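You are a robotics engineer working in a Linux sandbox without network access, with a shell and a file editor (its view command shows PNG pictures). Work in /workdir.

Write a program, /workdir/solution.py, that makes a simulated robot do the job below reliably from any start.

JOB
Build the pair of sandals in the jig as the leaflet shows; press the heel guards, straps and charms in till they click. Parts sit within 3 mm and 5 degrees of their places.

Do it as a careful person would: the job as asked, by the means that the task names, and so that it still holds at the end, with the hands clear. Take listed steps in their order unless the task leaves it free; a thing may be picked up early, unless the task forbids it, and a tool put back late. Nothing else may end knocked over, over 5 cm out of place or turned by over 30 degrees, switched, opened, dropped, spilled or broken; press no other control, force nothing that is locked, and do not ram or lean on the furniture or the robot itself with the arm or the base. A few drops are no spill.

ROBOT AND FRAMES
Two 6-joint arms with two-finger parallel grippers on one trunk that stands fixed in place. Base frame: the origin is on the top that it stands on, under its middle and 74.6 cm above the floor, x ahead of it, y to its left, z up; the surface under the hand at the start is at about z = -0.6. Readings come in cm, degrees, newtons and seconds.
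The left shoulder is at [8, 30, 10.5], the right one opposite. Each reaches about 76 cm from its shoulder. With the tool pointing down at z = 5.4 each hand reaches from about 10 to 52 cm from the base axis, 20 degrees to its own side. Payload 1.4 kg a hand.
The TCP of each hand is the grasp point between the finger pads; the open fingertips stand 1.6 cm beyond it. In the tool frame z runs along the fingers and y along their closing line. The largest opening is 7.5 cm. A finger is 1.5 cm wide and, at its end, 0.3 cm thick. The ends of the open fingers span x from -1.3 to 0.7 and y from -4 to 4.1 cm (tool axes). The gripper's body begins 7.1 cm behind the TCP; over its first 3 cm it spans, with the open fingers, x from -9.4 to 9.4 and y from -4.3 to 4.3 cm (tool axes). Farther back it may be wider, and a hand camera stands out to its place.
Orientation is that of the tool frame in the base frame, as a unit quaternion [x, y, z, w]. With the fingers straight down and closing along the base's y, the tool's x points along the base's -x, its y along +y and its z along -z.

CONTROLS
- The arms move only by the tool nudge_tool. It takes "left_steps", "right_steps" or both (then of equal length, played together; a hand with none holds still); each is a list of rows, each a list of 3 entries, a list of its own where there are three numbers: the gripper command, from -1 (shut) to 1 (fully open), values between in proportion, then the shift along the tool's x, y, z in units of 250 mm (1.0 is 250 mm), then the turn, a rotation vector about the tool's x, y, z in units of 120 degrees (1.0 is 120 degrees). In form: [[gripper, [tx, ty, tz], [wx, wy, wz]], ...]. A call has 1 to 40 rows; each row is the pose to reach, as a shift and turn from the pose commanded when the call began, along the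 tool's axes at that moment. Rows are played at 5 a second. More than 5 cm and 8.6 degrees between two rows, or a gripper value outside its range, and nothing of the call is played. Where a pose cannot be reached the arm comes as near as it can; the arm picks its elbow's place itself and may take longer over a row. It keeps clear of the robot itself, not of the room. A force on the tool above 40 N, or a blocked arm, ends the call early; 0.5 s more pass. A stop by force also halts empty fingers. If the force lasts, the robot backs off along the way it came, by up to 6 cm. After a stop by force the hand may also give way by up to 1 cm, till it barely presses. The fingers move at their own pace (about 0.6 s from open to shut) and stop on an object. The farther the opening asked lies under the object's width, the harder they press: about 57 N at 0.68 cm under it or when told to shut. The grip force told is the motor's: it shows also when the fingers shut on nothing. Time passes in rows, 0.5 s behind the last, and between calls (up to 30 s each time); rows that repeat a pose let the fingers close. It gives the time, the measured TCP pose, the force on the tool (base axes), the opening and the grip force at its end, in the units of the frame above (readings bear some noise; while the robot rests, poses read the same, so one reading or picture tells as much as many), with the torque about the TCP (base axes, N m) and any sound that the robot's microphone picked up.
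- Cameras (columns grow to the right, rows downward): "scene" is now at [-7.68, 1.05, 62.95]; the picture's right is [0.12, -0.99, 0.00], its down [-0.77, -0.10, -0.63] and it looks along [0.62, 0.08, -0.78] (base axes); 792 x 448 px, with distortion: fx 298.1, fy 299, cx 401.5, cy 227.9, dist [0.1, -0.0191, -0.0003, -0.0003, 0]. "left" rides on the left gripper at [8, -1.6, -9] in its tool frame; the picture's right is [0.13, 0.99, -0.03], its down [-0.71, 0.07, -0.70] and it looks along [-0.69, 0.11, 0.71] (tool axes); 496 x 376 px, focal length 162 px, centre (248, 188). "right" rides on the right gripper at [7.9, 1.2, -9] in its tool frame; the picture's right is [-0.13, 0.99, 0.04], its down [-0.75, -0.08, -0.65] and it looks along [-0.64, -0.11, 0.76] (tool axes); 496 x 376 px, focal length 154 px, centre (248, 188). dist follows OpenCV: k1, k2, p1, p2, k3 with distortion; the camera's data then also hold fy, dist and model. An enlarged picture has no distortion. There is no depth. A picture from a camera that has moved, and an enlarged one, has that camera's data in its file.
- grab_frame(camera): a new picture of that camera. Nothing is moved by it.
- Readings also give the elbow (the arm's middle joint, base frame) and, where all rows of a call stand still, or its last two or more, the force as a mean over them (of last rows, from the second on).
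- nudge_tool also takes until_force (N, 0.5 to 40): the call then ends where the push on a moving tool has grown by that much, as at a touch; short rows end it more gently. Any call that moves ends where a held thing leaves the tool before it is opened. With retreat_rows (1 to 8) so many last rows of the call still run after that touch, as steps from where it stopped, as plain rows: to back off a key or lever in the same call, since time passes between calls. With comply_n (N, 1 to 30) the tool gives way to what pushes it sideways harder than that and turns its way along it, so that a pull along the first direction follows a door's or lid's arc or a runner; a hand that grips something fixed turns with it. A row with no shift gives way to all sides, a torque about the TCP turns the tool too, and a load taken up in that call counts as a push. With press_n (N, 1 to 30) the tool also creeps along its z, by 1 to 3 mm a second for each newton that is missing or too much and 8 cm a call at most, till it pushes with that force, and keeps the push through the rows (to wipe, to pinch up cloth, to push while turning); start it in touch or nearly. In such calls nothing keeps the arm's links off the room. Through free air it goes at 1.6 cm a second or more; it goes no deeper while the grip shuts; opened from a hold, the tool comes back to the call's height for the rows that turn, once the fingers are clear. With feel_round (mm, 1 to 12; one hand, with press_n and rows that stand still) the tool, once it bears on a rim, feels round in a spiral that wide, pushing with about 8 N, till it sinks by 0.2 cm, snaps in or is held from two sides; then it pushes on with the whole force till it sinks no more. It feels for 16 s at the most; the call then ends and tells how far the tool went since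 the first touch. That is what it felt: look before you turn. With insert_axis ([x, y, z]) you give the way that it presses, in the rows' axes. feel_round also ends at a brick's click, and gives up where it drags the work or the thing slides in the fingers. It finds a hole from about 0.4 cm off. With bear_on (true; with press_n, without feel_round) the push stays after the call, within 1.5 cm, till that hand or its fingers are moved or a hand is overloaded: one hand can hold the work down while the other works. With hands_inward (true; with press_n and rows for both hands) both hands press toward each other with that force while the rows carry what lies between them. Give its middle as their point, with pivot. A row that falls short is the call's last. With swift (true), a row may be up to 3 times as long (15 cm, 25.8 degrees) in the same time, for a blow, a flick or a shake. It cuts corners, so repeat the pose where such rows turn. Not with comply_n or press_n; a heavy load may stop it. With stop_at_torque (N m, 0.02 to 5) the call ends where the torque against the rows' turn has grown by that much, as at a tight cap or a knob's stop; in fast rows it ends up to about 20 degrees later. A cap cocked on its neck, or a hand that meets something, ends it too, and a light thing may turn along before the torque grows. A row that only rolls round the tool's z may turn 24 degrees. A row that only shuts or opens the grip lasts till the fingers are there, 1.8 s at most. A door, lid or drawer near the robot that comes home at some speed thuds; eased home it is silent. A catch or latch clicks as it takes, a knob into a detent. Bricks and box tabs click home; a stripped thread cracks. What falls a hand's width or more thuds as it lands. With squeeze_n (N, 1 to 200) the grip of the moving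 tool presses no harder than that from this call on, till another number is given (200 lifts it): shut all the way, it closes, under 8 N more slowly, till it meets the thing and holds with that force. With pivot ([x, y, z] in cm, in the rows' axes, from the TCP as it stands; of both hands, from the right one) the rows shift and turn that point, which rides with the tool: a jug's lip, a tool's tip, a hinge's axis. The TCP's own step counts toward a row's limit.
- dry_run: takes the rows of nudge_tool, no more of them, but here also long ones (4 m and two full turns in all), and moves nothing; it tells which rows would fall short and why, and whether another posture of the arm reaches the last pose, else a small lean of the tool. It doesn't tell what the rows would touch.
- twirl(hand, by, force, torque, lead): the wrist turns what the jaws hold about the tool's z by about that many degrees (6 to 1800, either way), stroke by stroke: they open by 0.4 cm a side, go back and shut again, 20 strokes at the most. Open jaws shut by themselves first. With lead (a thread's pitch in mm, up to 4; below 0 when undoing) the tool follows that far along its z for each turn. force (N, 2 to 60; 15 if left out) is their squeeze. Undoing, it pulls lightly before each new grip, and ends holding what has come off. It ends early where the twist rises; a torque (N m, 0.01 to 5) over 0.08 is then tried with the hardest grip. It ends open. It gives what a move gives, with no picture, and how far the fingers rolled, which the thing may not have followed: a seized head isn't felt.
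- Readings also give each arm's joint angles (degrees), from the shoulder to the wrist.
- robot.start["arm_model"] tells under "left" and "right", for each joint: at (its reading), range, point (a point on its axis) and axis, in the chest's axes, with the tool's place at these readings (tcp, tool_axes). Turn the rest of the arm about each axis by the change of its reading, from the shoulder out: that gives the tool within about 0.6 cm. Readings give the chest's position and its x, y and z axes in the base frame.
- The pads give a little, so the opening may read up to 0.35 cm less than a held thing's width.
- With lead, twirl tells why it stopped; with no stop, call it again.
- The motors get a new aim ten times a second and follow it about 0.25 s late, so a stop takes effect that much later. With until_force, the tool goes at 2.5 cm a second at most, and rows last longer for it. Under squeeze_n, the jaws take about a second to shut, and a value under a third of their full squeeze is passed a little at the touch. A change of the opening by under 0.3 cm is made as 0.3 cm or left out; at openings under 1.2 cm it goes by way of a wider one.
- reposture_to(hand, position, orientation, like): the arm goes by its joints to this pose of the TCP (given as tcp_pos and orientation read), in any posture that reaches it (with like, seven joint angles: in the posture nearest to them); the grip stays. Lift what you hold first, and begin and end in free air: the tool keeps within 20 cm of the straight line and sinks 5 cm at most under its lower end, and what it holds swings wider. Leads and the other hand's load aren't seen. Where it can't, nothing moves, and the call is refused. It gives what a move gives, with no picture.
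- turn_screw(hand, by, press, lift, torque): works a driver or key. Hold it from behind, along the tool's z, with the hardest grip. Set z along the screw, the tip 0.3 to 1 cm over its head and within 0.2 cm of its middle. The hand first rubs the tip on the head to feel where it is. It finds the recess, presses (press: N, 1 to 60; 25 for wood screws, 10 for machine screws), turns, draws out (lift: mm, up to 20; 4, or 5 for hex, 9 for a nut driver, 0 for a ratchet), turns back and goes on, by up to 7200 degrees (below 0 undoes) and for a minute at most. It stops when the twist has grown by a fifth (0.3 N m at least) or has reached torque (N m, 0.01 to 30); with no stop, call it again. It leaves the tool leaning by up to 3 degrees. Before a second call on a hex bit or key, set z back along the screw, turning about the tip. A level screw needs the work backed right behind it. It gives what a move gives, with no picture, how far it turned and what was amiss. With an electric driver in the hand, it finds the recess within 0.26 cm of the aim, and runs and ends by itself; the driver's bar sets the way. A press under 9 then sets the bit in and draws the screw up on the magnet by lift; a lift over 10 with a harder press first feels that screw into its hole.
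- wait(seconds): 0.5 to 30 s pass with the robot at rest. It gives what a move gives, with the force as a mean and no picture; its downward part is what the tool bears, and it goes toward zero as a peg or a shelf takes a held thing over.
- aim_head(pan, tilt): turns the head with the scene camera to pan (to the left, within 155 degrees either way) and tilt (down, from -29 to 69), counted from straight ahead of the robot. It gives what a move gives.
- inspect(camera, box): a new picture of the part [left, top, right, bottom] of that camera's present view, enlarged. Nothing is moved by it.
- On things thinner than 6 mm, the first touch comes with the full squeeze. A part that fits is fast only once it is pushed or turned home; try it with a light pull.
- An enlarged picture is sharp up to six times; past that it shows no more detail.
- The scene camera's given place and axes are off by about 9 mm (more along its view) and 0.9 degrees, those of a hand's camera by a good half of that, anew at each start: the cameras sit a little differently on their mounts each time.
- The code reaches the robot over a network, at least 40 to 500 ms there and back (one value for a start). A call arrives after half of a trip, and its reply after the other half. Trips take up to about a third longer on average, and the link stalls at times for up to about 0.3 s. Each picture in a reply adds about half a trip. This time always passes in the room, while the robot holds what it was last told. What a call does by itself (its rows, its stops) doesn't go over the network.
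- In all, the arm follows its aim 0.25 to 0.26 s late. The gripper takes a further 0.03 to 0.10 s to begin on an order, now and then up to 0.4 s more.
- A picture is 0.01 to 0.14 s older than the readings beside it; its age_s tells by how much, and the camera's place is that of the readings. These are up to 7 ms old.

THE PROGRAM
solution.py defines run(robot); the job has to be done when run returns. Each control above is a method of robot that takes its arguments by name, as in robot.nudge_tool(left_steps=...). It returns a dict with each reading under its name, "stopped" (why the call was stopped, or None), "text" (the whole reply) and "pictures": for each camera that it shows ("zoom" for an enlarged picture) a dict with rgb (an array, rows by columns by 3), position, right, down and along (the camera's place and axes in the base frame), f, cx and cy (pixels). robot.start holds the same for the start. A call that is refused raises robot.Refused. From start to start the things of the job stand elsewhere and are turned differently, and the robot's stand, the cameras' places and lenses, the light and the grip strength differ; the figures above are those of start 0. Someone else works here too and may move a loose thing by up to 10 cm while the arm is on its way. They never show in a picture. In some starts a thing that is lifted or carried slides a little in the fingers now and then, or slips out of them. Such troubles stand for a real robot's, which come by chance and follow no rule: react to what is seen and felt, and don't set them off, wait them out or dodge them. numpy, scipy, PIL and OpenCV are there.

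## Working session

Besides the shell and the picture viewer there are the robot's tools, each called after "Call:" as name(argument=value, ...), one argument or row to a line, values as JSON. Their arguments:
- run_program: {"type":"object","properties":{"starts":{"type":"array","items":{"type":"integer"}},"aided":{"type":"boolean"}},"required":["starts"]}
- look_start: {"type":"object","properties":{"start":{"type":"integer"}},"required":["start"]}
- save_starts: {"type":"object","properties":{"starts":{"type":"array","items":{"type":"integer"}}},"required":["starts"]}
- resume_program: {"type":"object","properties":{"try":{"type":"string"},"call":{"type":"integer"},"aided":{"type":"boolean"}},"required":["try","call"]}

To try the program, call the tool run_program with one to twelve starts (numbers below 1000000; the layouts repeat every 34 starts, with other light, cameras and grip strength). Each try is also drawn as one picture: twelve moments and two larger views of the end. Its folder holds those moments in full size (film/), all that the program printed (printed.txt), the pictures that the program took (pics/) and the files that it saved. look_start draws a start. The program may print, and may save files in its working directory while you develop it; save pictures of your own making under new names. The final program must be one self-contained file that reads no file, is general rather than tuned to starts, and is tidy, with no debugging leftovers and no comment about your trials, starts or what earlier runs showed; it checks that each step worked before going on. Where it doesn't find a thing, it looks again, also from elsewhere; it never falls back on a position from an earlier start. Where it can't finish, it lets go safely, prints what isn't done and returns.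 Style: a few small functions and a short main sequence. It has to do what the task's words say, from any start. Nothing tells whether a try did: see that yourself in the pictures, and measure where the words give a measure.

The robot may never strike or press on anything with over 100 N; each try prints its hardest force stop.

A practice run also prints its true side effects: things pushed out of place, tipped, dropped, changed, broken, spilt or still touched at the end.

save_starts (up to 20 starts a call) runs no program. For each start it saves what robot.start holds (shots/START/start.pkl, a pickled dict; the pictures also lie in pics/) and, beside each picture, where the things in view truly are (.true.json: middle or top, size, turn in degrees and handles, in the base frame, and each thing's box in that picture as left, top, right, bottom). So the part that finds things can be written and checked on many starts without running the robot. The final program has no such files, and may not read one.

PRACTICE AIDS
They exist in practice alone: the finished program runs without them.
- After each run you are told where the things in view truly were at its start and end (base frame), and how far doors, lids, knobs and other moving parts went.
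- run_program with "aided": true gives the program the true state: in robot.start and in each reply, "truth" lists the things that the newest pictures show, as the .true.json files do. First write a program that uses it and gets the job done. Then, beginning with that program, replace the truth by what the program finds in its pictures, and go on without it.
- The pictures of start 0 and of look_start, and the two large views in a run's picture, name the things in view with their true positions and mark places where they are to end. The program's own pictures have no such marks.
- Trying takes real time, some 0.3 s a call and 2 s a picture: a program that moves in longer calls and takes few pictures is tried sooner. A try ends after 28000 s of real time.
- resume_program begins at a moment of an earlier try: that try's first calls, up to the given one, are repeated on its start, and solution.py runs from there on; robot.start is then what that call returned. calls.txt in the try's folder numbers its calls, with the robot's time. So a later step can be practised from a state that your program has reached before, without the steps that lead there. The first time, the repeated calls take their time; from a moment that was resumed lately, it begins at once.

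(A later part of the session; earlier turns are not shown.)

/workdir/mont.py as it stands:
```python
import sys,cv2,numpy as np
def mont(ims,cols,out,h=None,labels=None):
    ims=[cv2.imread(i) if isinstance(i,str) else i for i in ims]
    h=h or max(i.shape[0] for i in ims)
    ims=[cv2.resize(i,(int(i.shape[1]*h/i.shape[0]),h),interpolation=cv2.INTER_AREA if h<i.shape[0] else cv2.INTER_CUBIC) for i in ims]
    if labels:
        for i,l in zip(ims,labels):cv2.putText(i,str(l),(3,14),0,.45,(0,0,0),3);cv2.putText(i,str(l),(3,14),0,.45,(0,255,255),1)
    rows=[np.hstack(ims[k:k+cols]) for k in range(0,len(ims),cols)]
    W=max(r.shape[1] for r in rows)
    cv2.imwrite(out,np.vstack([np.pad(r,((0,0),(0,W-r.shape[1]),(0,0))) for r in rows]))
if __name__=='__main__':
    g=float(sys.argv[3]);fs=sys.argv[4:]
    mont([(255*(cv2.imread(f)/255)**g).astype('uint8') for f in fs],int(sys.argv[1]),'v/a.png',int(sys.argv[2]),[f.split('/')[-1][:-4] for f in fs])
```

Call:
run_program(
  starts=[70,71,74,75],
)

```text
start 70: the program ran to its end; ended at 9816 s after 5938 calls; force stops 0; side effects: none; picture: runs/046_start70/film.png
truly, at the start (base frame, cm): left-foot sandal sole middle [23.2, 21.2, 0.6], turned -83.0 degrees; round heel cushion middle [36.2, -0.4, 0.0], turned -148.0 degrees; square toe cushion middle [11.4, -16.7, 0.0], turned -47.0 degrees; left-foot footbed middle [35.7, 8.7, 0.0], turned -73.0 degrees; right-foot sandal sole middle [47.9, -54.4, 0.6], turned -81.0 degrees; round heel cushion middle [21.4, -41.7, 0.0], turned 3.0 degrees; square toe cushion middle [53.9, -32.5, 0.0], turned -64.0 degrees; right-foot footbed middle [44.6, -40.1, 0.0], turned -57.0 degrees; orange heel guard middle [39.1, -32.0, 0.7], turned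 87.0 degrees; orange sandal strap middle [21.5, -18.1, 1.9], turned -150.0 degrees; yellow star charm middle [64.8, -13.4, 0.3], turned -118.0 degrees; blue ball charm middle [13.9, -5.0, 0.3], turned -30.0 degrees; white cloud charm middle [52.0, -5.1, 0.1], turned -73.0 degrees; teal heel guard middle [50.6, -61.1, 0.7], turned 5.0 degrees; teal sandal strap middle [64.7, -33.9, 1.9], turned 170.0 degrees; purple flower charm middle [51.3, -28.6, 0.3], turned -56.0 degrees
truly, at the end (base frame, cm): left-foot sandal sole middle [39.9, -10.9, 1.0], turned -76.0 degrees; square toe cushion middle [43.0, -10.1, 1.2], turned -76.0 degrees; left-foot footbed middle [35.7, 8.7, 0.0], turned -74.0 degrees; right-foot sandal sole middle [42.3, -20.8, 1.0], turned -76.0 degrees; round heel cushion middle [34.7, -12.3, 1.2], turned 135.0 degrees; right-foot footbed middle [42.4, -20.7, 2.0], turned -76.0 degrees; orange heel guard middle [41.5, -38.3, 0.6], turned 117.0 degrees; orange sandal strap middle [42.8, -10.2, 3.1], turned -75.0 degrees; yellow star charm middle [16.5, -1.6, 0.3], turned -44.0 degrees; blue ball charm middle [42.8, -10.2, 5.5], turned 174.0 degrees; white cloud charm middle [50.8, -6.5, 0.1], turned -112.0 degrees; teal heel guard middle [51.5, -60.9, 0.6], turned 3.0 degrees; teal sandal strap middle [45.2, -20.0, 3.1], turned -75.0 degrees; purple flower charm middle [47.1, -19.5, 5.5], turned -69.0 degrees; red heart charm middle [47.7, 4.0, 0.3], turned -53.0 degrees; green diamond charm middle [43.4, -20.5, 5.5], turned 102.0 degrees

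start 71: the program ran to its end; ended at 6529 s after 3515 calls; force stops 0; side effects: none; picture: runs/046_start71/film.png
truly, at the start (base frame, cm): left-foot sandal sole middle [11.1, -13.1, 0.6], turned 33.0 degrees; round heel cushion middle [33.1, 40.7, 0.0], turned 57.0 degrees; square toe cushion middle [20.6, 32.1, 0.0], turned -78.0 degrees; left-foot footbed middle [39.4, -24.5, 0.0], turned 135.0 degrees; right-foot sandal sole middle [51.9, 46.7, 0.6], turned 104.0 degrees; round heel cushion middle [29.9, -18.4, 0.0], turned 37.0 degrees; square toe cushion middle [24.9, -6.4, 0.0], turned -178.0 degrees; right-foot footbed middle [47.4, 33.3, 0.0], turned -130.0 degrees; orange heel guard middle [22.3, 23.9, 0.7], turned 96.0 degrees; orange sandal strap middle [14.5, 13.1, 1.9], turned 38.0 degrees; yellow star charm middle [31.3, 1.5, 0.7], turned 135.0 degrees; blue ball charm middle [36.3, 24.5, 0.3], turned 8.0 degrees; white cloud charm middle [60.9, 27.9, 0.1], turned -163.0 degrees; teal heel guard middle [24.6, -22.2, 0.7], turned 132.0 degrees; teal sandal strap middle [44.4, 23.2, 1.9], turned 25.0 degrees; purple flower charm middle [43.8, 6.0, 0.7], turned 177.0 degrees
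truly, at the end (base frame, cm): left-foot sandal sole middle [38.6, 11.0, 1.0], turned -121.0 degrees; round heel cushion middle [28.8, 5.1, 1.2], turned 58.0 degrees; left-foot footbed middle [38.7, 10.8, 2.0], turned -121.0 degrees; right-foot sandal sole middle [33.3, 2.3, 1.0], turned -121.0 degrees; right-foot footbed middle [33.5, 2.3, 2.0], turned -122.0 degrees; orange heel guard middle [32.5, 14.6, 2.6], turned -121.0 degrees; orange sandal strap middle [41.1, 9.4, 3.1], turned -122.0 degrees; yellow star charm middle [42.7, 8.4, 5.5], turned 23.0 degrees; blue ball charm middle [27.4, 22.9, -2.0], turned 68.0 degrees; white cloud charm middle [18.9, -7.0, 0.1], turned -58.0 degrees; teal heel guard middle [32.6, 41.2, 1.4], turned -28.0 degrees; teal sandal strap middle [35.9, 0.8, 3.1], turned -122.0 degrees; purple flower charm middle [37.5, -0.3, 5.5], turned 99.0 degrees; red heart charm middle [35.9, 0.8, 5.5], turned -125.0 degrees; green diamond charm middle [34.3, 1.8, 5.5], turned 147.0 degrees; packet of buckles middle [44.5, -32.4, 2.5], turned -127.0 degrees

start 74: the program ran to its end; ended at 335 s after 183 calls; force stops 0; side effects: none; picture: runs/046_start74/film.png
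truly, at the start (base frame, cm): left-foot sandal sole middle [42.9, 46.2, 0.4], turned -106.0 degrees; round heel cushion middle [29.2, 19.8, -0.3], turned -80.0 degrees; square toe cushion middle [34.0, 15.5, -0.3], turned 101.0 degrees; left-foot footbed middle [26.0, -31.7, -0.2], turned 111.0 degrees; right-foot sandal sole middle [50.3, -40.9, 0.4], turned 116.0 degrees; round heel cushion middle [10.3, 11.8, -0.3], turned -117.0 degrees; square toe cushion middle [20.0, -18.1, -0.3], turned -13.0 degrees; right-foot footbed middle [23.9, 28.6, -0.2], turned -86.0 degrees; orange heel guard middle [15.6, 8.5, 0.4], turned 111.0 degrees; orange sandal strap middle [38.4, 24.5, 1.6], turned -131.0 degrees; yellow star charm middle [49.3, 17.2, 0.0], turned 16.0 degrees; blue ball charm middle [56.3, -4.5, 0.0], turned 10.0 degrees; white cloud charm middle [36.1, -19.2, -0.1], turned -69.0 degrees; teal heel guard middle [18.6, -3.3, 0.4], turned 111.0 degrees; teal sandal strap middle [42.8, -19.6, 1.6], turned 34.0 degrees; purple flower charm middle [58.5, -19.0, 0.0], turned 174.0 degrees
truly, at the end (base frame, cm): left-foot sandal sole middle [42.9, 46.2, 0.4], turned -106.0 degrees; round heel cushion middle [29.2, 19.8, -0.3], turned -80.0 degrees; square toe cushion middle [34.0, 15.5, -0.3], turned 101.0 degrees; left-foot footbed middle [26.0, -31.7, -0.2], turned 111.0 degrees; right-foot sandal sole middle [50.3, -40.9, 0.4], turned 116.0 degrees; round heel cushion middle [10.3, 11.8, -0.3], turned -117.0 degrees; square toe cushion middle [20.0, -18.1, -0.3], turned -13.0 degrees; right-foot footbed middle [23.9, 28.6, -0.2], turned -86.0 degrees; orange heel guard middle [15.6, 8.5, 0.4], turned 111.0 degrees; orange sandal strap middle [38.4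, 24.5, 1.6], turned -131.0 degrees; yellow star charm middle [49.3, 17.2, 0.0], turned 16.0 degrees; blue ball charm middle [56.3, -4.5, 0.0], turned 10.0 degrees; white cloud charm middle [36.1, -19.2, -0.1], turned -69.0 degrees; teal heel guard middle [18.6, -3.3, 0.4], turned 111.0 degrees; teal sandal strap middle [42.8, -19.6, 1.6], turned 34.0 degrees; purple flower charm middle [58.5, -19.0, 0.0], turned 174.0 degrees

start 75: the program ran to its end; ended at 3799 s after 2192 calls; force stops 0; side effects: none; picture: runs/046_start75/film.png
truly, at the start (base frame, cm): left-foot sandal sole middle [29.0, 44.7, 0.3], turned 100.0 degrees; round heel cushion middle [23.6, -0.7, -0.4], turned 90.0 degrees; square toe cushion middle [17.6, 22.0, -0.4], turned -73.0 degrees; left-foot footbed middle [20.5, 35.2, -0.3], turned -113.0 degrees; right-foot sandal sole middle [38.3, -39.3, 0.3], turned 128.0 degrees; round heel cushion middle [21.3, -27.7, -0.4], turned 146.0 degrees; square toe cushion middle [25.6, -15.0, -0.4], turned -42.0 degrees; right-foot footbed middle [38.4, -20.1, -0.3], turned -78.0 degrees; orange heel guard middle [14.5, -5.2, 0.3], turned -178.0 degrees; orange sandal strap middle [32.0, 24.3, 1.6], turned 178.0 degrees; yellow star charm middle [18.6, 17.5, 0.0], turned -152.0 degrees; blue ball charm middle [24.0, 20.9, 0.0], turned 92.0 degrees; white cloud charm middle [42.0, -18.4, 0.7], turned -133.0 degrees; teal heel guard middle [19.0, 10.6, 0.3], turned -50.0 degrees; teal sandal strap middle [52.1, -23.1, 1.6], turned -21.0 degrees; purple flower charm middle [46.2, -11.2, 0.0], turned -169.0 degrees
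truly, at the end (base frame, cm): left-foot sandal sole middle [35.4, 10.5, 0.7], turned -86.0 degrees; left-foot footbed middle [35.6, 10.5, 1.7], turned -85.0 degrees; right-foot sandal sole middle [36.1, 0.5, 0.7], turned -85.0 degrees; right-foot footbed middle [36.3, 0.6, 1.7], turned -86.0 degrees; orange heel guard middle [28.4, 9.9, 2.3], turned -86.0 degrees; orange sandal strap middle [38.4, 10.7, 2.8], turned -85.0 degrees; yellow star charm middle [40.3, 10.9, 5.2], turned -13.0 degrees; blue ball charm middle [38.4, 10.7, 5.2], turned -162.0 degrees; white cloud charm middle [32.2, -20.1, -0.2], turned 150.0 degrees; teal heel guard middle [29.1, -0.1, 2.3], turned -84.0 degrees; teal sandal strap middle [39.1, 0.7, 2.8], turned -85.0 degrees; purple flower charm middle [41.0, 0.9, 5.2], turned 131.0 degrees; red heart charm middle [39.1, 0.7, 5.2], turned -84.0 degrees; green diamond charm middle [37.2, 0.6, 5.2], turned 97.0 degrees
```

```bash
cd /workdir; ./R 046 | cut -c1-2200; grep -h "==" runs/046_start75/log.txt | tail -1; tail -3 runs/046_start74/log.txt | cut -c1-200
```

```text
046_start70 5937 O<gone@94>llllllllllllllllllllll<unseen@212>lll<gone@250>llllllllllllllllllllll<unseen@368>lll<gone@406>llllllllllllllllllllll<unseen@524>lll<gone@562>llllllll<unseen@675><gone@710>llllllllllllllllllll<unseen@826>lll<gone@864>llllllllllllllllllllll<unseen@982>lll<gone@1020>llllllllllllllllllllll<unseen@1138>lll<gone@1176>llllllllllllllllllllll<unseen@1294> GAVE@1294 |lsol D<short@1304>aD<short@1328>D.m|||lsqu D<short@1431>D<short@1435>D.m||rsqu D<drop@1501>llm|lfoo <gone@1515>llllllllllllllllllllll<unseen@1633>lll<gone@1670>llllllllllllllllllllll<unseen@1787>lll<gone@1824>llllllllllllllllllllll<unseen@1941>lll<gone@1978>llllllllllllllllllllll<unseen@2095>lll<gone@2132>llllllllllllllllllllll<unseen@2249>lll<gone@2286>llllllllllllllllllllll<unseen@2403>lll<gone@2440>llllllllllllllllllllll<unseen@2557>lll<gone@2594>llllllllllllllllllllll<unseen@2711>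 GAVE@2711 ||ogua a<miss@2749>a<miss@2759>a<miss@2769>a<miss@2780>a<miss@2790>a<miss@2801>a<miss@2814>a<miss@2826>a<miss@2839>a<miss@2850>a<miss@2860>a<miss@2873>a<miss@2886>a<miss@2897>a<miss@2907>a<miss@2917> GAVE@2917 |tgua a<sit@2931>a<miss@2947>a<moved@2952>a<moved@2957>a<moved@2962>a<moved@2967>a<moved@2972>a<moved@2977>a<moved@2982>a<moved@2987>a<moved@2992>a<moved@2997>a<moved@3002>a<moved@3007>a<moved@3012>a<moved@3017> GAVE@3017 |ostr D...mm||wclo S<short@3123><gone@3136><nohand@3138><nohand@3144><nohand@3146><nohand@3152><gone@3159>llll<gone@3198>llllllllllllllllll<gone@3305>llllll<gone@3391>llllllllllllllllllllll<unseen@3508>l<gone@3517>llll<gone@3555>lllllllllll<gone@3653>lllllll<gone@3742>llllllllllllllllll<gone@3850> GAVE@3850 ||ysta D............<entry@3930>a<miss@3946><gone@3953>llllD.mm<seat@4035>mmm<seat@4079>mmm<seat@4124>D.mmm<seat@4198>mmm<seat@4242>mmm<seat@4285>mmm<seat@4332>D.mm<seat@4383>mmm<seat@4430>D.mm<seat@4483><nohand@4491>mmm<seat@4534>mmm<seat@4581> GAVE@4581 ||rhea llllllllllllllllllllll<unseen@4756>lll<gone@4794>llllllllllllllllllllll<unseen@4912>lll<gone@4950>llllllllllllllllllllll<unseen@5068>lll<gone@5106>llllllllllllllllllllll<unseen@5224>lll<gone@5262>llllllllllllllllllllll<unseen@5380>lll<gone@5418>llllllllllllllllllllll<unseen@5536>lll<gone@5574>lllllllllllllll
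046_start71 3513 O|lsol aaaaD.m||lrou D<miss@257>D..m|lsqu <gone@298>lD.m|||||ogua a<miss@458>aaD.mm|tgua a<sit@540>aa<miss@571>aD.mmFaa<miss@659>a<moved@664>a<moved@669>a<moved@674>a<moved@679>a<moved@684>a<moved@689>a<moved@694>a<moved@699>a<moved@704> GAVE@704 |ostr D............<entry@759>D..mm|tstr D<sit@816><gone@825>laaD..mm|wclo S<gone@915>lSa<moved@934>a<miss@947>a<gone@978>lllla<sit@1025><gone@1035>lllllllllllllllllllllllll<unseen@1155>lll<gone@1190>lllllllllllllllllllllllll<unseen@1310>lll<gone@1345>llllll<gone@1428>lllllllllllllllllllllllll<unseen@1548>lll<gone@1583> GAVE@1583 |bbal D<moved@1592><gone@1598>lllllllllllllllllllllllll<unseen@1716>llllllllllllllllllllllll<unseen@1833>llllllllllllllllllllllll<unseen@1950>llllllllllllllllllllllll<unseen@2067>llllllllllllllllllllllll<unseen@2184>llllllllllllllllllllllll<unseen@2301>llllllllllllllllllllllll<unseen@2418>llllllllllllllllllllllll<unseen@2535>llllllllllllllllllllllll<unseen@2652>llllllllllllllllllllllll<unseen@2769>llllllllllllllllllllllll<unseen@2886>llllllllllllllllllllllll<unseen@3003>llllllllllllllllllllllll<unseen@3120>llllllllllllllllllllllll<unseen@3237> GAVE@3237 |ysta D.......mm|gdia <gone@3309>la<moved@3316><nohand@3320><nohand@3322>a<moved@3327>a<moved@3332><nohand@3334>a<moved@3339><nohand@3341>a<moved@3348><nohand@3350><nohand@3352>aD.....mm||
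046_start74 182 O|lsol a<sit@113><nohand@121><nohand@123><nohand@125><nohand@127><nohand@129><nohand@131><nohand@133><nohand@135><nohand@137><nohand@139><nohand@141><nohand@143><nohand@145><nohand@147><nohand@149> GAVE@149 |rsol <nohand@152><nohand@154><nohand@156><nohand@158><nohand@160><nohand@162><nohand@164><nohand@166><nohand@168><nohand@170><nohand@172><nohand@174><nohand@176><nohand@178><nohand@180><nohand@182> GAVE@182 
046_start75 2191 O|||||||||ogua a<miss@381>aaD..m<seat@442>D.m<seat@474>Fa<sit@488>a<sit@505>a<sit@520>a<moved@538>a<sit@552>aa<miss@589>a<miss@602>a<miss@615>aD.mm|tgua a<miss@691>aD.mm||tstr aD.........mm|wclo <gone@870>llll<gone@907>llllllllllll<gone@1007>lllllllllllll<gone@1109>lllllllllllllllll<gone@1220>llllllllllllllllllllllll<gone@1346>lllllllllllllllllllllllll<unseen@1468>lll<gone@1503>llllllllllllllllllllllll<gone@1629>llllllllllll<gone@1729>lllllllllllllllllllllllll<unseen@1852>llla<drop@1899>lSS<gone@1928>la GAVE@1949 |||||pflo D<sit@2118>aaD.m
2103 3609s == purple flower charm real 2839 cpu 395
182 331s TROUBLE right sole no hand gets at the red heart charm
182 331s GAVE UP no hand gets at the red heart charm
182 331s ALL DONE
```

```bash
cd /workdir && cat snaps.py src/1z_dev.py; ./L 046_start70 | sed -n 1,32p; ./L 046_start70 | grep -A8 "== left footbed"
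```

```text
from dev import *
import sys
def loadsnap(run,n):
    d=pickle.load(open(f'/workdir/runs/{run}/snaps/{int(n):04d}.pkl','rb'));d['view'].rgb=cv2.imdecode(d['view'].rgb,1);return d
rack,parts=make_parts();P={p.name:p for p in [rack,parts[0].host]+parts}
if __name__=='__main__':
    fs=[];run=None
    for a in sys.argv[2:]:
        if 'start' in a:run=a;continue
        d=loadsnap(run,a);s=600/d['view'].rgb.shape[1]
        f=f'v/s_{run[-7:]}_{a}.png';cv2.imwrite(f,draw(d['view'],[(P[d['name']].mesh.squashed(*d['squash']) if d.get('squash') else P[d['name']].mesh,d['T'])],s,d['blockers']));fs.append(f)
    import subprocess;subprocess.run(['python3','mont.py',sys.argv[1],'380','1',*fs])
NOTE, LAST, COUNT = [''], [None, None], [0, 0, 0.]  # DEV
def log(*a):  # DEV
    np.set_printoptions(precision=2, suppress=True, linewidth=250)  # DEV
    with open('log.txt', 'a') as f: print('%d %.0fs' % (COUNT[1], COUNT[2]), *[round(float(x), 2) if isinstance(x, (float, np.floating)) else x for x in a], file=f)  # DEV
def snap(view, thing, T, blockers=None, squash=None):  # DEV
    import pickle, os  # DEV
    os.makedirs('snaps', exist_ok=True); COUNT[0] += 1; v = copy.copy(view); v.blurs = {}; v.rgb = cv2.imencode('.png', view.rgb)[1]  # DEV
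    pickle.dump(dict(view=v, name=thing.name, guess=thing.T, squash=squash, T=T, blockers=None if blockers is None else blockers.astype('f'), tool=LAST[1].tool, width=LAST[1].width, truth=LAST[0].get('truth')), open('snaps/%04d.pkl' % COUNT[1], 'wb'))  # DEV
def snap_plan(bench, view):  # DEV
    import pickle  # DEV
    im = np.ascontiguousarray(np.clip(from_above(view, PLAN, .6)[0] / view.white * 170, 0, 255).astype('uint8')[..., ::-1]); u = Room.chart.lookup(bench.clutter, PLAN.points())  # DEV
    im[u > 0] = im[u > 0] * .6 + np.where(u[u > 0, None] > 8, (0, 60, 100), (100, 0, 100))  # DEV
    for p in bench.things(): cv2.polylines(im, [PLAN.cells(p.outline).round().astype('int32')], 1, (255, 255, 0))  # DEV
    cv2.imwrite('plan%04d.png' % COUNT[1], im[::-1]); v = copy.copy(view); v.blurs = {}; v.rgb = cv2.imencode('.jpg', view.rgb, [1, 97])[1]  # DEV
    pickle.dump(dict(view=v, q=[a.q for a in bench.arms], stand=bench.stand, T={p.name: p.T for p in bench.things()}), open('plan%04d.pkl' % COUNT[1], 'wb'))  # DEV
26 overview .83 [-.42 -.49 1.28 .88 -.12 .52] [159. 160. 147.]
48 calibrated left [1.05 1.49 .9 1.72 .75 1.31] [172.25 169. 154.5]
71 calibrated right [1.34 .36 .51 .48 1.48 1.1] [131. 135.25 124.5]
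74 touch right .11 [-.21 -.16 .04]
77 rec white cloud .55 [-.06 .15 -.07 -.15 1.13 2.] tilt 90.89 low -.11
79 rec white cloud .72 [-.23 -.18 .24 -.63 .84 2.04] tilt 90.41 low .21
81 rec blue ball .98 [.1 -.01 -.01 -.36 1.36 .04] tilt .79 low -.12
83 rec yellow star .7 [.16 .32 -.01 -.66 1.5 1.57] tilt .04 low -.1
86 rec green diamond .74 [.15 -.42 -.54 -87.26 15.99 1.17] tilt 1.33 low .49
87 rec left footbed .54 [.23 -.08 .06 .16 .62 -.24] tilt .05 low .04
89 rec red heart .56 [.04 -.04 .05 -.95 -.49 -1.28] tilt 90.51 low -.05
91 rec red heart .55 [.03 -. .05 -.96 -.38 -1.28] tilt 90.49 low -.05
94 rec red heart .52 [-.29 -.28 .26 .95 -3.44 -1.23] tilt 89.91 low .16
94 TROUBLE red heart the red heart is not where it was seen
97 look_over [-17.46 11.31 .] ['red heart']
100 look_over [. . .] ['red heart']
103 look_over [-56.03 -10.17 .27] ['red heart']
106 look_over [13.55 -28.66 .54] ['red heart']
173 look_over [30.94 -33.29 .61] ['red heart']
175 look_over [13.55 -28.66 .54] ['red heart']
177 look_over [-3.85 -24.04 .47] ['red heart']
179 look_over [-21.24 -19.42 .4] ['red heart']
182 look_over [-38.64 -14.79 .33] ['red heart']
184 look_over [-56.03 -10.17 .27] ['red heart']
187 look_over [35.57 -15.89 .87] ['red heart']
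189 look_over [18.17 -11.27 .8] ['red heart']
191 look_over [.77 -6.65 .74] ['red heart']
193 look_over [-16.62 -2.02 .67] ['red heart']
196 look_over [-34.02 2.6 .6] ['red heart']
198 look_over [-51.41 7.22 .53] ['red heart']
201 look_over [40.19 1.5 1.14] ['red heart']
203 look_over [22.79 6.12 1.07] ['red heart']
1508 == left footbed real 1634 cpu 222
1511 rec left footbed .57 [.07 .03 -.04 .19 -.13 .02] tilt .71 low -.08
1513 rec left footbed .58 [.13 .03 -.04 .13 -.12 .01] tilt .7 low -.08
1515 rec left footbed .39 [-.28 -.24 .18 -.35 .98 .1] tilt .62 low .09
1515 TROUBLE left footbed the left footbed is not where it was seen
1517 look_over [-25.12 .9 .] ['left footbed', 'red heart']
1520 look_over [. . .] ['left footbed', 'red heart']
1523 look_over [-56.03 -10.17 .27] ['left footbed', 'red heart']
1526 look_over [13.55 -28.66 .54] ['left footbed', 'red heart']
```

```bash
cd /workdir && cat src/3_vision.py src/5_survey.py
```

```text
# ------------------------------------------------------------------ fitting shapes to pictures

def camera_pose(picture):
    u, _, v = np.linalg.svd(np.array([picture['right'], picture['down'], picture['along']], float).T)
    return pose(picture['position'], u @ v)


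class View:
    """A picture with the pose of its camera, and how light grey looks to that camera."""

    def __init__(self, picture, T, white=np.full(3, 150.)):
        self.rgb, self.T, self.white, self.blurs = picture['rgb'], T, white, {}
        self.focal = np.array([picture['f'], picture.get('fy') or picture['f']])
        self.centre = np.array([picture['cx'], picture['cy']]) - .5
        self.lens = np.zeros(2) if picture.get('dist') is None else picture['dist'][:2]
        self.size = np.array(self.rgb.shape[1::-1])

    def pixels(self, seen):
        """Pixels of points that are given in the camera's frame."""
        ray = seen[..., :2] / np.maximum(seen[..., 2:], 1e-3)
        if any(self.lens):
            r2 = np.minimum((ray * ray).sum(-1, keepdims=True), 3)
            ray = ray * (1 + self.lens[0] * r2 + self.lens[1] * r2 * r2)
        return ray * self.focal + self.centre

    def project(self, points):
        return self.pixels(move(inv(self.T), points))

    def shows(self, pixels, border=0):
        return ((pixels >= border) & (pixels <= self.size - 1 - border)).all(-1)

    def cropped(self, point, size):
        left, top, right, bottom = zoom_box(self, point, size, 20)
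        part = copy.copy(self)
        part.rgb, part.centre, part.blurs = self.rgb[top:bottom, left:right], self.centre - (left, top), {}
        part.size = np.array(part.rgb.shape[1::-1])
        return part

    def blurred(self, scale):
        if scale not in self.blurs:
            self.blurs[scale] = cv2.GaussianBlur(self.rgb.astype('f'), (0, 0), .7 * scale)
        return self.blurs[scale]


def zoom_box(view, point, size, least):
    """The pixels that hold the ball of this size around the point."""
    seen = move(inv(view.T), point)
    half = np.maximum(least, view.focal[0] * size / 2 * np.hypot(seen[:2], seen[2]) / max(seen[2], 3) ** 2)
    half = np.minimum(half, view.size / 2)
    middle = np.clip(view.project(point), half, view.size - half)
    return np.r_[middle - half, middle + half].round().astype(int).tolist()


def hidden(points, triangles):
    """Which points lie behind the back faces among the triangles, seen from the origin."""
    volume = np.linalg.det(triangles)
    triangles, volume = triangles[volume > 1e-9], volume[volume > 1e-9].astype('f')
    a, b, c = (points.astype('f') @ np.cross(triangles[:, i - 1], triangles[:, i]).T.astype('f') for i in range(3))
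    nearer = (1 - .04 / norm(points, axis=1)).astype('f')[:, None]
    return ((a >= 0) & (b >= 0) & (c >= 0) & ((a + b + c) * nearer > volume)).any(1)


Edges = namedtuple('Edges', 'index pixels normals outline weight')


def edges(mesh, T, view, blockers=None):
    """The edge samples in sight; on the outline, their normals point outward."""
    C = inv(view.T) @ T
    sight = unit(inv(C)[:3, 3] - mesh.points)
    front1, front2 = (mesh.face1 * sight).sum(1), (mesh.face2 * sight).sum(1)
    outline = (front1 * front2 < 0) & mesh.convex
    crease = mesh.sharp & (front1 > .05) & (front2 > .05)
    seen = move(C, mesh.points)
    pixels = view.pixels(seen)
    i = np.flatnonzero((outline | crease) & (mesh.weight > 0) & (seen[:, 2] > 2) & view.shows(pixels, 3))
    triangles = move(C, mesh.tri)
    if blockers is not None:
        triangles = np.r_[triangles, move(inv(view.T), blockers)]
    i = i[~hidden(seen[i], triangles)]
    along = view.pixels(seen[i] + .01 * mesh.along[i] @ C[:3, :3].T) - pixels[i]
    length = np.minimum(1, 100 * norm(along, axis=1) * seen[i, 2] / view.focal[0])
    normals = unit(along)[:, ::-1] * (-1, 1) * np.where(front1[i] > 0, 1, -1)[:, None]
    return Edges(i, pixels[i], normals, outline[i], length * mesh.weight[i])


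def scan(view, found, scale):
    """Offsets (pixels) and strengths of the picture's edges across each sample."""
    steps = np.arange(-9, 10) * scale
    across, along = found.normals[:, None, None], found.normals[:, None, None, ::-1] * (1, -1)
    grid = found.pixels[:, None, None] + across * steps[:, None, None] + along * scale * np.array([[-1.2], [0], [1.2]])
    colours = cv2.remap(view.blurred(scale), grid.astype('f').reshape(len(grid), -1, 2), None, cv2.INTER_LINEAR,
                        borderMode=cv2.BORDER_REPLICATE).reshape(len(grid), -1, 3, 3).mean(2)
    change = colours[:, 2:] - colours[:, :-2]
    contrast = np.sqrt((change.mean(2) ** 2 + 3 * change.var(2)) / (colours[:, 1:-1].mean(2) + 15))
    a, b, c = contrast[:, :-2], contrast[:, 1:-1], contrast[:, 2:]
    peak = (b > a) & (b >= c)
    offsets = steps[2:-2] + scale * peak * (c - a) / np.maximum(2 * (2 * b - a - c), 1e-6)
    return offsets, peak * b * b / (b * b + .5)


def match_edges(mesh, T, view, found, offsets, strengths, width):
    """For each sample: how its pixel follows the pose, the miss to its likeliest edge, and that edge's worth."""
    points = move(T, mesh.points[found.index])
    seen = move(inv(view.T), points)
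    pixels, normals = view.pixels(seen), found.normals
    misses = offsets - ((pixels - found.pixels) * normals).sum(1)[:, None]
    worths = strengths * np.exp(-.5 * (misses / width) ** 2)
    best = np.arange(len(points)), worths.argmax(1)
    slope = np.c_[normals * view.focal, -(normals * (pixels - view.centre)).sum(1)] / seen[:, 2:] @ view.T[:3, :3].T
    slopes = np.c_[slope, np.radians(np.cross(points - T[:3, 3], slope))]
    return np.c_[slopes, misses[best], worths[best], found.weight]


def fit(mesh, guess, views, spread, blockers=None, scales=(4, 2, 1, 1), axes=np.eye(3), start=None):
    """The pose near the guess at which the shape's edges lie on those in the views, and the share that do."""
    T = guess if start is None else start
    prior = np.kron(np.eye(2), axes.T) / np.array(spread)[:, None]
    prior = prior.T @ prior
    for scale in scales:
        scans = [(view, edges(mesh, T, view, blockers)) for view in views]
        scans = [(view, found, *scan(view, found, scale)) for view, found in scans if len(found.index) > 5]
        if not scans:
            return T, 0.
        for width in scale * np.array([3, 2.2, 1.6, 1.2, .9, .7]):
            rows = np.vstack([match_edges(mesh, T, *s, width) for s in scans])
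            slopes, (miss, worth, weight) = rows[:, :6], rows[:, 6:].T
            trusted = slopes.T * weight * worth / (worth + .15) / (4 * width * width)
            T = nudged(T, np.linalg.solve(prior + trusted @ slopes, trusted @ miss - prior @ gap(guess, T)))
    return T, weight @ worth / weight.sum()


def edge_field(image):
    """Each pixel's edge strength (0 to 1) and the doubled angle of its gradient, as a complex number."""
    image = image.astype('f')
    grey = image.mean(2, keepdims=True)
    image = grey + 1.7 * (image - grey)
    slope = (cv2.Sobel(image, -1, 1, 0) + 1j * cv2.Sobel(image, -1, 0, 1)) / 4
    field = (slope * slope).mean(2) / (grey[..., 0] + 15)
    return field / (abs(field) + 1)


# Hue (degrees), its tolerance and the range of saturation, after white balance
COLOURS = {'blue': (-153, 20, .3, 9), 'pink': (-15, 16, .25, .8), 'cream': (53, 14, .27, .62), 'orange': (32, 13, .5, 9),
           'teal': (178, 18, .3, 9), 'yellow': (53, 12, .58, 9), 'green': (115, 25, .3, 9), 'red': (2, 15, .5, 9),
           'purple': (-88, 25, .22, 9), 'white': (0, 999, -1, .09), 'dark': (0, 999, -1, .25)}


def chroma(balanced):
    """Colour as a complex number: its angle is the hue, its length the saturation."""
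    red, green, blue = np.moveaxis(np.log(balanced + .03), -1, 0)
    return red - (green + blue) / 2 + .866j * (green - blue)


def tint(balanced, colour):
    """How much each pixel looks like this colour, from 0 to 1."""
    hue, tolerance, least, most = COLOURS[colour]
    c = chroma(balanced)
    off = np.degrees(np.angle(c * np.exp(-1j * np.radians(hue)).astype('F')))
    inside = np.minimum(abs(c) - least, most - abs(c)) / .1 + .5
    level = balanced.max(-1)
    bright = {'white': level - .45, 'dark': np.minimum(.62 - level, 9 * level)}.get(colour, level - .08) / .15
    return (np.exp(-(off / tolerance) ** 4) * inside.clip(0, 1) * bright.clip(0, 1)).astype('f')


def evidence(image, white, colour, border):
    """Maps of how well an outline (16 directions) or a crease (8) would lie on each pixel."""
    image = cv2.GaussianBlur(image.astype('f'), (0, 0), .6)
    field, shade = edge_field(image), tint(image / white.astype('f'), colour)
    ways = np.exp(2j * np.pi * np.arange(16) / 16).astype('F')
    creases = [abs(field) * ((field / (abs(field) + 1e-6) / way ** 2).real.clip(0, 1)) ** 2 for way in ways[:8]]
    outlines = []
    for k, way in enumerate(ways):
        inside, outside = (ndimage.shift(shade, (step * way.imag, step * way.real), order=1) for step in (1.8, -1.8))
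        outlines.append(creases[k % 8] + inside * (1 - outside) - .6)
    maps = [cv2.GaussianBlur(m.astype('f'), (0, 0), .8) for m in outlines + [.6 * (c - .2) for c in creases]]
    return np.pad(maps, ((0, 0), (border, border), (border, border)))


def search(mesh, poses, view, reach, colour, blockers=None, detail=50):
    """Slides each pose across the view, by up to `reach` cm, to where it matches best: scores and poses."""
    depth = move(inv(view.T), move(poses[0], mesh.middle))[2]
    scale = min(1., detail * depth / (mesh.size * view.focal[0]))
    per_cm = scale * view.focal[0] / depth
    r = int(reach * per_cm) + 1
    small = cv2.resize(view.rgb, None, fx=scale, fy=scale, interpolation=cv2.INTER_AREA)
    windows = np.lib.stride_tricks.sliding_window_view(evidence(small, view.white, colour, r + 1), (2 * r + 1,) * 2, (1, 2))
    scores, slid = [], []
    for T in poses:
        found = edges(mesh, T, view, blockers)
        x, y = ((found.pixels + .5) * scale + .5).round().astype(int).T
        way = np.round(np.arctan2(*found.normals.T[::-1]) * 8 / np.pi).astype(int)
        total = np.tensordot(found.weight.astype('f'), windows[np.where(found.outline, way % 16, 16 + way % 8), y, x], 1)
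        dy, dx = np.unravel_index(total.argmax(), total.shape)
        scores.append(total.max() * mesh.step / (3 * mesh.size))
        slid.append(pose(view.T[:3, :2] @ (dx - r, dy - r) / per_cm) @ T)
    return np.array(scores), np.array(slid)


def best_pose(part, poses, view, reach, spread, tries=4, blockers=None):
    """The best fit among the poses that match best when slid across the view: its score and the pose."""
    scores, slid = search(part.mesh, poses, view, reach, part.colour, blockers)
    pixel = part.mesh.size * view.focal[0] / norm(slid[0, :3, 3] - view.T[:3, 3]) / 50
    scales = np.maximum(1, np.array([1.5, 1, .6, .3]) * pixel)
    fits = [fit(part.mesh, slid[i], [view], spread, blockers, scales) for i in np.argsort(-scores)[:tries]]
    fitted = np.array([T for T, _ in fits])
    scores = (search(part.mesh, fitted, view, 0, part.colour, blockers)[0] + [share for _, share in fits]) / 2
    return scores.max(), fitted[scores.argmax()]


# ------------------------------------------------------------------ maps of the table

TABLE = np.array([(-60, -43), (60, 37)])  # its corners; walls stand at its left and far edges


class Chart:
    """A regular grid over part of the table; rows run along y."""

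    def __init__(self, low, high, step):
        self.low, self.step = np.asarray(low, float), step
        self.shape = tuple(np.round((np.asarray(high) - low) / step).astype(int)[::-1] + 1)

    def cells(self, points):
        return (np.asarray(points)[..., :2] - self.low) / self.step

    def points(self, height=0.):
        y, x = np.indices(self.shape, 'f')
        return np.dstack([x * self.step + self.low[0], y * self.step + self.low[1], np.full_like(x, height)])

    def lookup(self, image, points):
        x, y = np.moveaxis(np.nan_to_num(self.cells(points)).round().astype(int), -1, 0)
        return image[y.clip(0, self.shape[0] - 1), x.clip(0, self.shape[1] - 1)]

    def paint(self, image, outline, value):
        cv2.fillPoly(image, [np.round(self.cells(outline) * 16).astype('int32')], float(value), shift=4)


def stitch(tiles, focal=1200):
    """One large picture from enlarged ones that share their camera."""
    corners = np.array([(np.array([(0, 0), t['rgb'].shape[1::-1]]) - (t['cx'], t['cy'])) * focal / t['f'] for t in tiles])
    low = corners.min((0, 1))
    size = (corners.max((0, 1)) - low).astype(int).tolist()
    rgb = np.zeros((*size[::-1], 3), 'uint8')
    for tile, (first, _) in zip(tiles, corners):
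        zoom = focal / tile['f']
        cv2.warpAffine(tile['rgb'], np.c_[zoom * np.eye(2), first - low + (zoom - 1) / 2], size, rgb, borderMode=cv2.BORDER_TRANSPARENT)
    return dict(tiles[0], rgb=rgb, f=focal, cx=-low[0], cy=-low[1])


def from_above(view, chart, height):
    """What the view shows on the level plane at this height, and where it shows anything."""
    pixels = view.project(chart.points(height)).astype('f')
    image = cv2.remap(view.rgb, pixels, None, cv2.INTER_LINEAR)
    return image.astype('f'), view.shows(pixels) & image.any(-1)


def match_outlines(view, chart, height, outlines, turns):
    """For each cell: how well level outlines at this height, centred there, lie on edges, and at which turn."""
    image, shown = from_above(view, chart, height)
    field = edge_field(cv2.GaussianBlur(image, (0, 0), .6)) * ndimage.binary_erosion(shown, iterations=3)
    shape = [fft.next_fast_len(n + int(16 / chart.step)) for n in chart.shape]
    spectrum = fft.fft2(ndimage.gaussian_filter(field, .8).astype('F'), shape)
    corners = [o @ (1, 1j) for o in outlines]
    sides = [(a, b - a, int(abs(b - a) / chart.step * 2) + 1) for c in corners for a, b in zip(c, np.roll(c, -1))]
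    samples = np.concatenate([a + span * (np.arange(n) + .5) / n for a, span, n in sides]) / chart.step
    normals = np.concatenate([np.full(n, -span ** 2 / abs(span) / n) for _, span, n in sides])
    best, best_turn = np.full(chart.shape, -1, 'f'), np.zeros(chart.shape, 'f')
    for angle in turns:
        way, template = np.exp(1j * np.radians(angle)), np.zeros(shape, 'F')
        at = samples * way
        np.add.at(template, (at.imag.round().astype(int), at.real.round().astype(int)), normals * way ** 2 / abs(normals).sum())
        score = fft.ifft2(spectrum * fft.fft2(template).conj()).real[:chart.shape[0], :chart.shape[1]]
        best_turn[score > best] = angle
        best = np.maximum(best, score)
    return best, best_turn


def peaks(chart, height, score, turns, count, apart):
    """The best matches that lie this far apart, as (score, pose)."""
    score, found = score.copy(), []
    for _ in range(count):
        y, x = np.unravel_index(score.argmax(), score.shape)
        found.append((score[y, x], pose((*(chart.low + chart.step * np.array([x, y])), height)) @ turn('z', turns[y, x])))
        cv2.circle(score, (int(x), int(y)), int(apart / chart.step), -1, -1)
    return found


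def find_jig(view):
    """The jig's pose in the frame that the view's camera is given in."""
    chart = Chart((10, -50), (66, 50), .35)
    fits = match_outlines(view, chart, .5, [PLATE, *POCKETS], np.arange(-150, -29, 3))
    score, T = peaks(chart, .5 - JIG_TOP, *fits, 1, 1)[0]
    return T, score


PLAN = Chart(*TABLE, .16)


def silhouette(view, points, height=.6):
    """Mask, on the plan of the table at this height, of what these points' hull hides in the view."""
    eye = view.T[:3, 3]
    flat = eye + (points - eye) * (eye[2] - height) / np.maximum(eye[2] - points[:, 2:], 1)
    mask = np.zeros(PLAN.shape, 'uint8')
    PLAN.paint(mask, cv2.convexHull(flat[:, :2].astype('f'))[:, 0], 1)
    return cv2.dilate(mask, np.ones((5, 5), 'uint8')) > 0


def not_table(balanced, shown):
    """Mask of the plan's cells that do not have the table's colour."""
    soft = cv2.GaussianBlur(balanced, (0, 0), 1.2)
    colour, level = chroma(soft), soft.mean(-1)
    sample = shown & (abs(colour) > .07) & (level > .5)
    usual = np.median(colour.real[sample]) + 1j * np.median(colour.imag[sample])
    plain = (abs(colour - usual) < .05 + .2 * abs(usual)) & (level > .4 * np.median(level[sample]))
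    return ndimage.binary_opening(shown & ~plain, iterations=2)


def thick_parts(mask, radius):
    """The portion of a mask on the plan that discs of this radius can cover."""
    core = ndimage.distance_transform_edt(mask) * PLAN.step > radius
    return ndimage.distance_transform_edt(~core) * PLAN.step < radius + .5 if core.any() else core


def likely_spots(part, balanced, allowed):
    """Points on the plan where a patch of the part's size and colour shows."""
    shade, sigma = tint(balanced, part.colour), part.mesh.size / 5 / PLAN.step
    if part.colour == 'white':
        field = edge_field(150 * cv2.GaussianBlur(balanced, (0, 0), .6)) * allowed
        busy = ndimage.gaussian_filter(abs(field), sigma) - abs(ndimage.gaussian_filter(field, sigma))
        likeness = 3 * busy * cv2.GaussianBlur(shade * allowed, (0, 0), sigma / 2)
    else:
        likeness = cv2.GaussianBlur(shade * allowed, (0, 0), sigma) - .8 * cv2.blur(shade, (int(7 * sigma),) * 2) * (part.kind != 'rack')
    spots = peaks(PLAN, .6, likeness, 0 * likeness, 8, part.mesh.size / 2)
    return [T[:3, 3] for score, T in spots if score > max(.05, .3 * spots[0][0])]


def outline_poses(part, view, allowed):
    """For each good match of a long flat part's outline: both ways round that it may lie."""
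    top, bottom = part.mesh.hull[:, 2].max(), part.mesh.hull[:, 2].min()
    chart = Chart(*TABLE, .3)
    score, turns = match_outlines(view, chart, top - bottom, part.outlines, np.arange(0, 360, 5))
    spots = peaks(chart, -bottom, score * PLAN.lookup(allowed, chart.points()), turns, 6, 5)
    return [T @ turn('z', [-2, 0, 2, 178, 180, 182]) for _, T in spots]


def lowered(mesh, T, eye, support):
    """The pose, slid along the line of sight till the shape rests on the support's height."""
    sight = unit(move(T, mesh.middle) - eye)
    steps = np.arange(-6, 6, .02)[:, None] * sight
    clearance = move(T, mesh.hull)[:, 2].min() + steps[:, 2] - Room.chart.lookup(support, move(T, mesh.middle) + steps)
    return pose(steps[np.argmax(clearance <= 0)]) @ T if clearance.min() <= 0 else T


def matches(part, view, pose_sets, support, reach, least):
    """Score and pose of the best fit from each set of poses."""
    found = []
    for poses in pose_sets:
        middle = move(poses[0], part.mesh.middle)
        if all(norm((middle - place)[:2]) > 2 for place in part.wrong_places):
            poses = np.array([lowered(part.mesh, T, view.T[:3, 3], support) for T in poses])
            found.append(best_pose(part, poses, view.cropped(middle, 1.7 * part.mesh.size + 1), reach, (.5, .5, .1, 2, 2, 10), 2))
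    return [(score, T) for score, T in found if score > least]


def best_assignment(group, options):
    """One pose or None for each of these like parts, no two in the same place."""
    def worth(choice):
        places = [move(T, part.mesh.middle) for part, (_, T) in zip(group, choice) if T is not None]
        apart = all(norm(a - b) > 2.5 for a, b in itertools.combinations(places, 2))
        return sum(score for score, _ in choice) * apart
    return [T for _, T in max(itertools.product(*(found + [(.1, None)] for found in options)), key=worth)]


def find_parts(view, wanted, known, ground, covered, least=.4):
    """Looks for the wanted parts, the large ones first. Returns the mask of other things on the table."""
    image, shown = from_above(view, PLAN, .6)
    balanced, heights, known = image / view.white.astype('f'), ground.copy(), list(known)
    shapes = [silhouette(view, move(thing.T, thing.mesh.hull)) for thing in known]
    foreign = not_table(balanced, shown) & ~covered
    for thing in known:
        stamp(heights, thing.mesh, thing.T)

    def kin(part):
        return -round(part.mesh.size), part.kind, part.colour

    def clutter():
        return ndimage.binary_fill_holes(foreign & ~np.any(shapes, 0))
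    for _, group in itertools.groupby(sorted(wanted, key=kin), kin):
        group = list(group)
        part = group[0]
        allowed = shown & ~thick_parts(clutter(), 2.4 if part.mesh.size < 5 else 6)
        allowed &= ~np.any([shape & (thing.colour == part.colour) for thing, shape in zip(known, shapes)], 0)
        if part.outlines is None:
            spots = likely_spots(part, balanced, allowed & ~(covered & (part.colour in ('white', 'dark'))))
            sets, reach = [part.poses_at(spot, 8 + 30 / part.mesh.size) for spot in spots], .3 * part.mesh.size
        else:
            sets, reach = outline_poses(part, view, allowed & ~shapes[0]), .5
        support = heights if part.outlines is None and part.kind != 'rack' else 0 * heights
        options = [matches(one, view, sets, support, reach, least) for one in group]
        log('options', part.name, [[round(float(s), 2) for s, _ in o] for o in options])  # DEV
        for one, T in zip(group, best_assignment(group, options)):
            one.T, one.seen_closely = T, False
            if T is not None:
                known.append(one)
                shapes.append(silhouette(view, move(T, one.mesh.hull)))
                stamp(heights, one.mesh, T)
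    return clutter(), covered | ~shown


def clutter_heights(clutter):
    """Guesses the height of unknown things from their breadth; the broadest is the leaflet, which leans back."""
    inner = np.pad(clutter[6:-6, 6:-6], 6)
    labels, count = ndimage.label(ndimage.binary_opening(inner, iterations=3))
    radii = PLAN.step * np.array([0, *ndimage.maximum(ndimage.distance_transform_edt(labels), labels, np.arange(count) + 1)])
    leaflet = np.isin(labels, np.flatnonzero(np.bincount(labels.ravel()) * PLAN.step ** 2 > 400)) & (labels > 0)
    heights = np.where(radii > 2.2, 10, 1.5 * radii)[labels]
    slope = 2 + 1.3 * PLAN.step * np.maximum.accumulate(leaflet).cumsum(0)
    return np.where(slope > 2, slope, heights).astype('f')
```

```bash
cd /workdir && export OPENBLAS_NUM_THREADS=1; python3 snaps.py 4 046_start70 77 86 87 89 94 1511 1515 79
```

```text
(no output)
```

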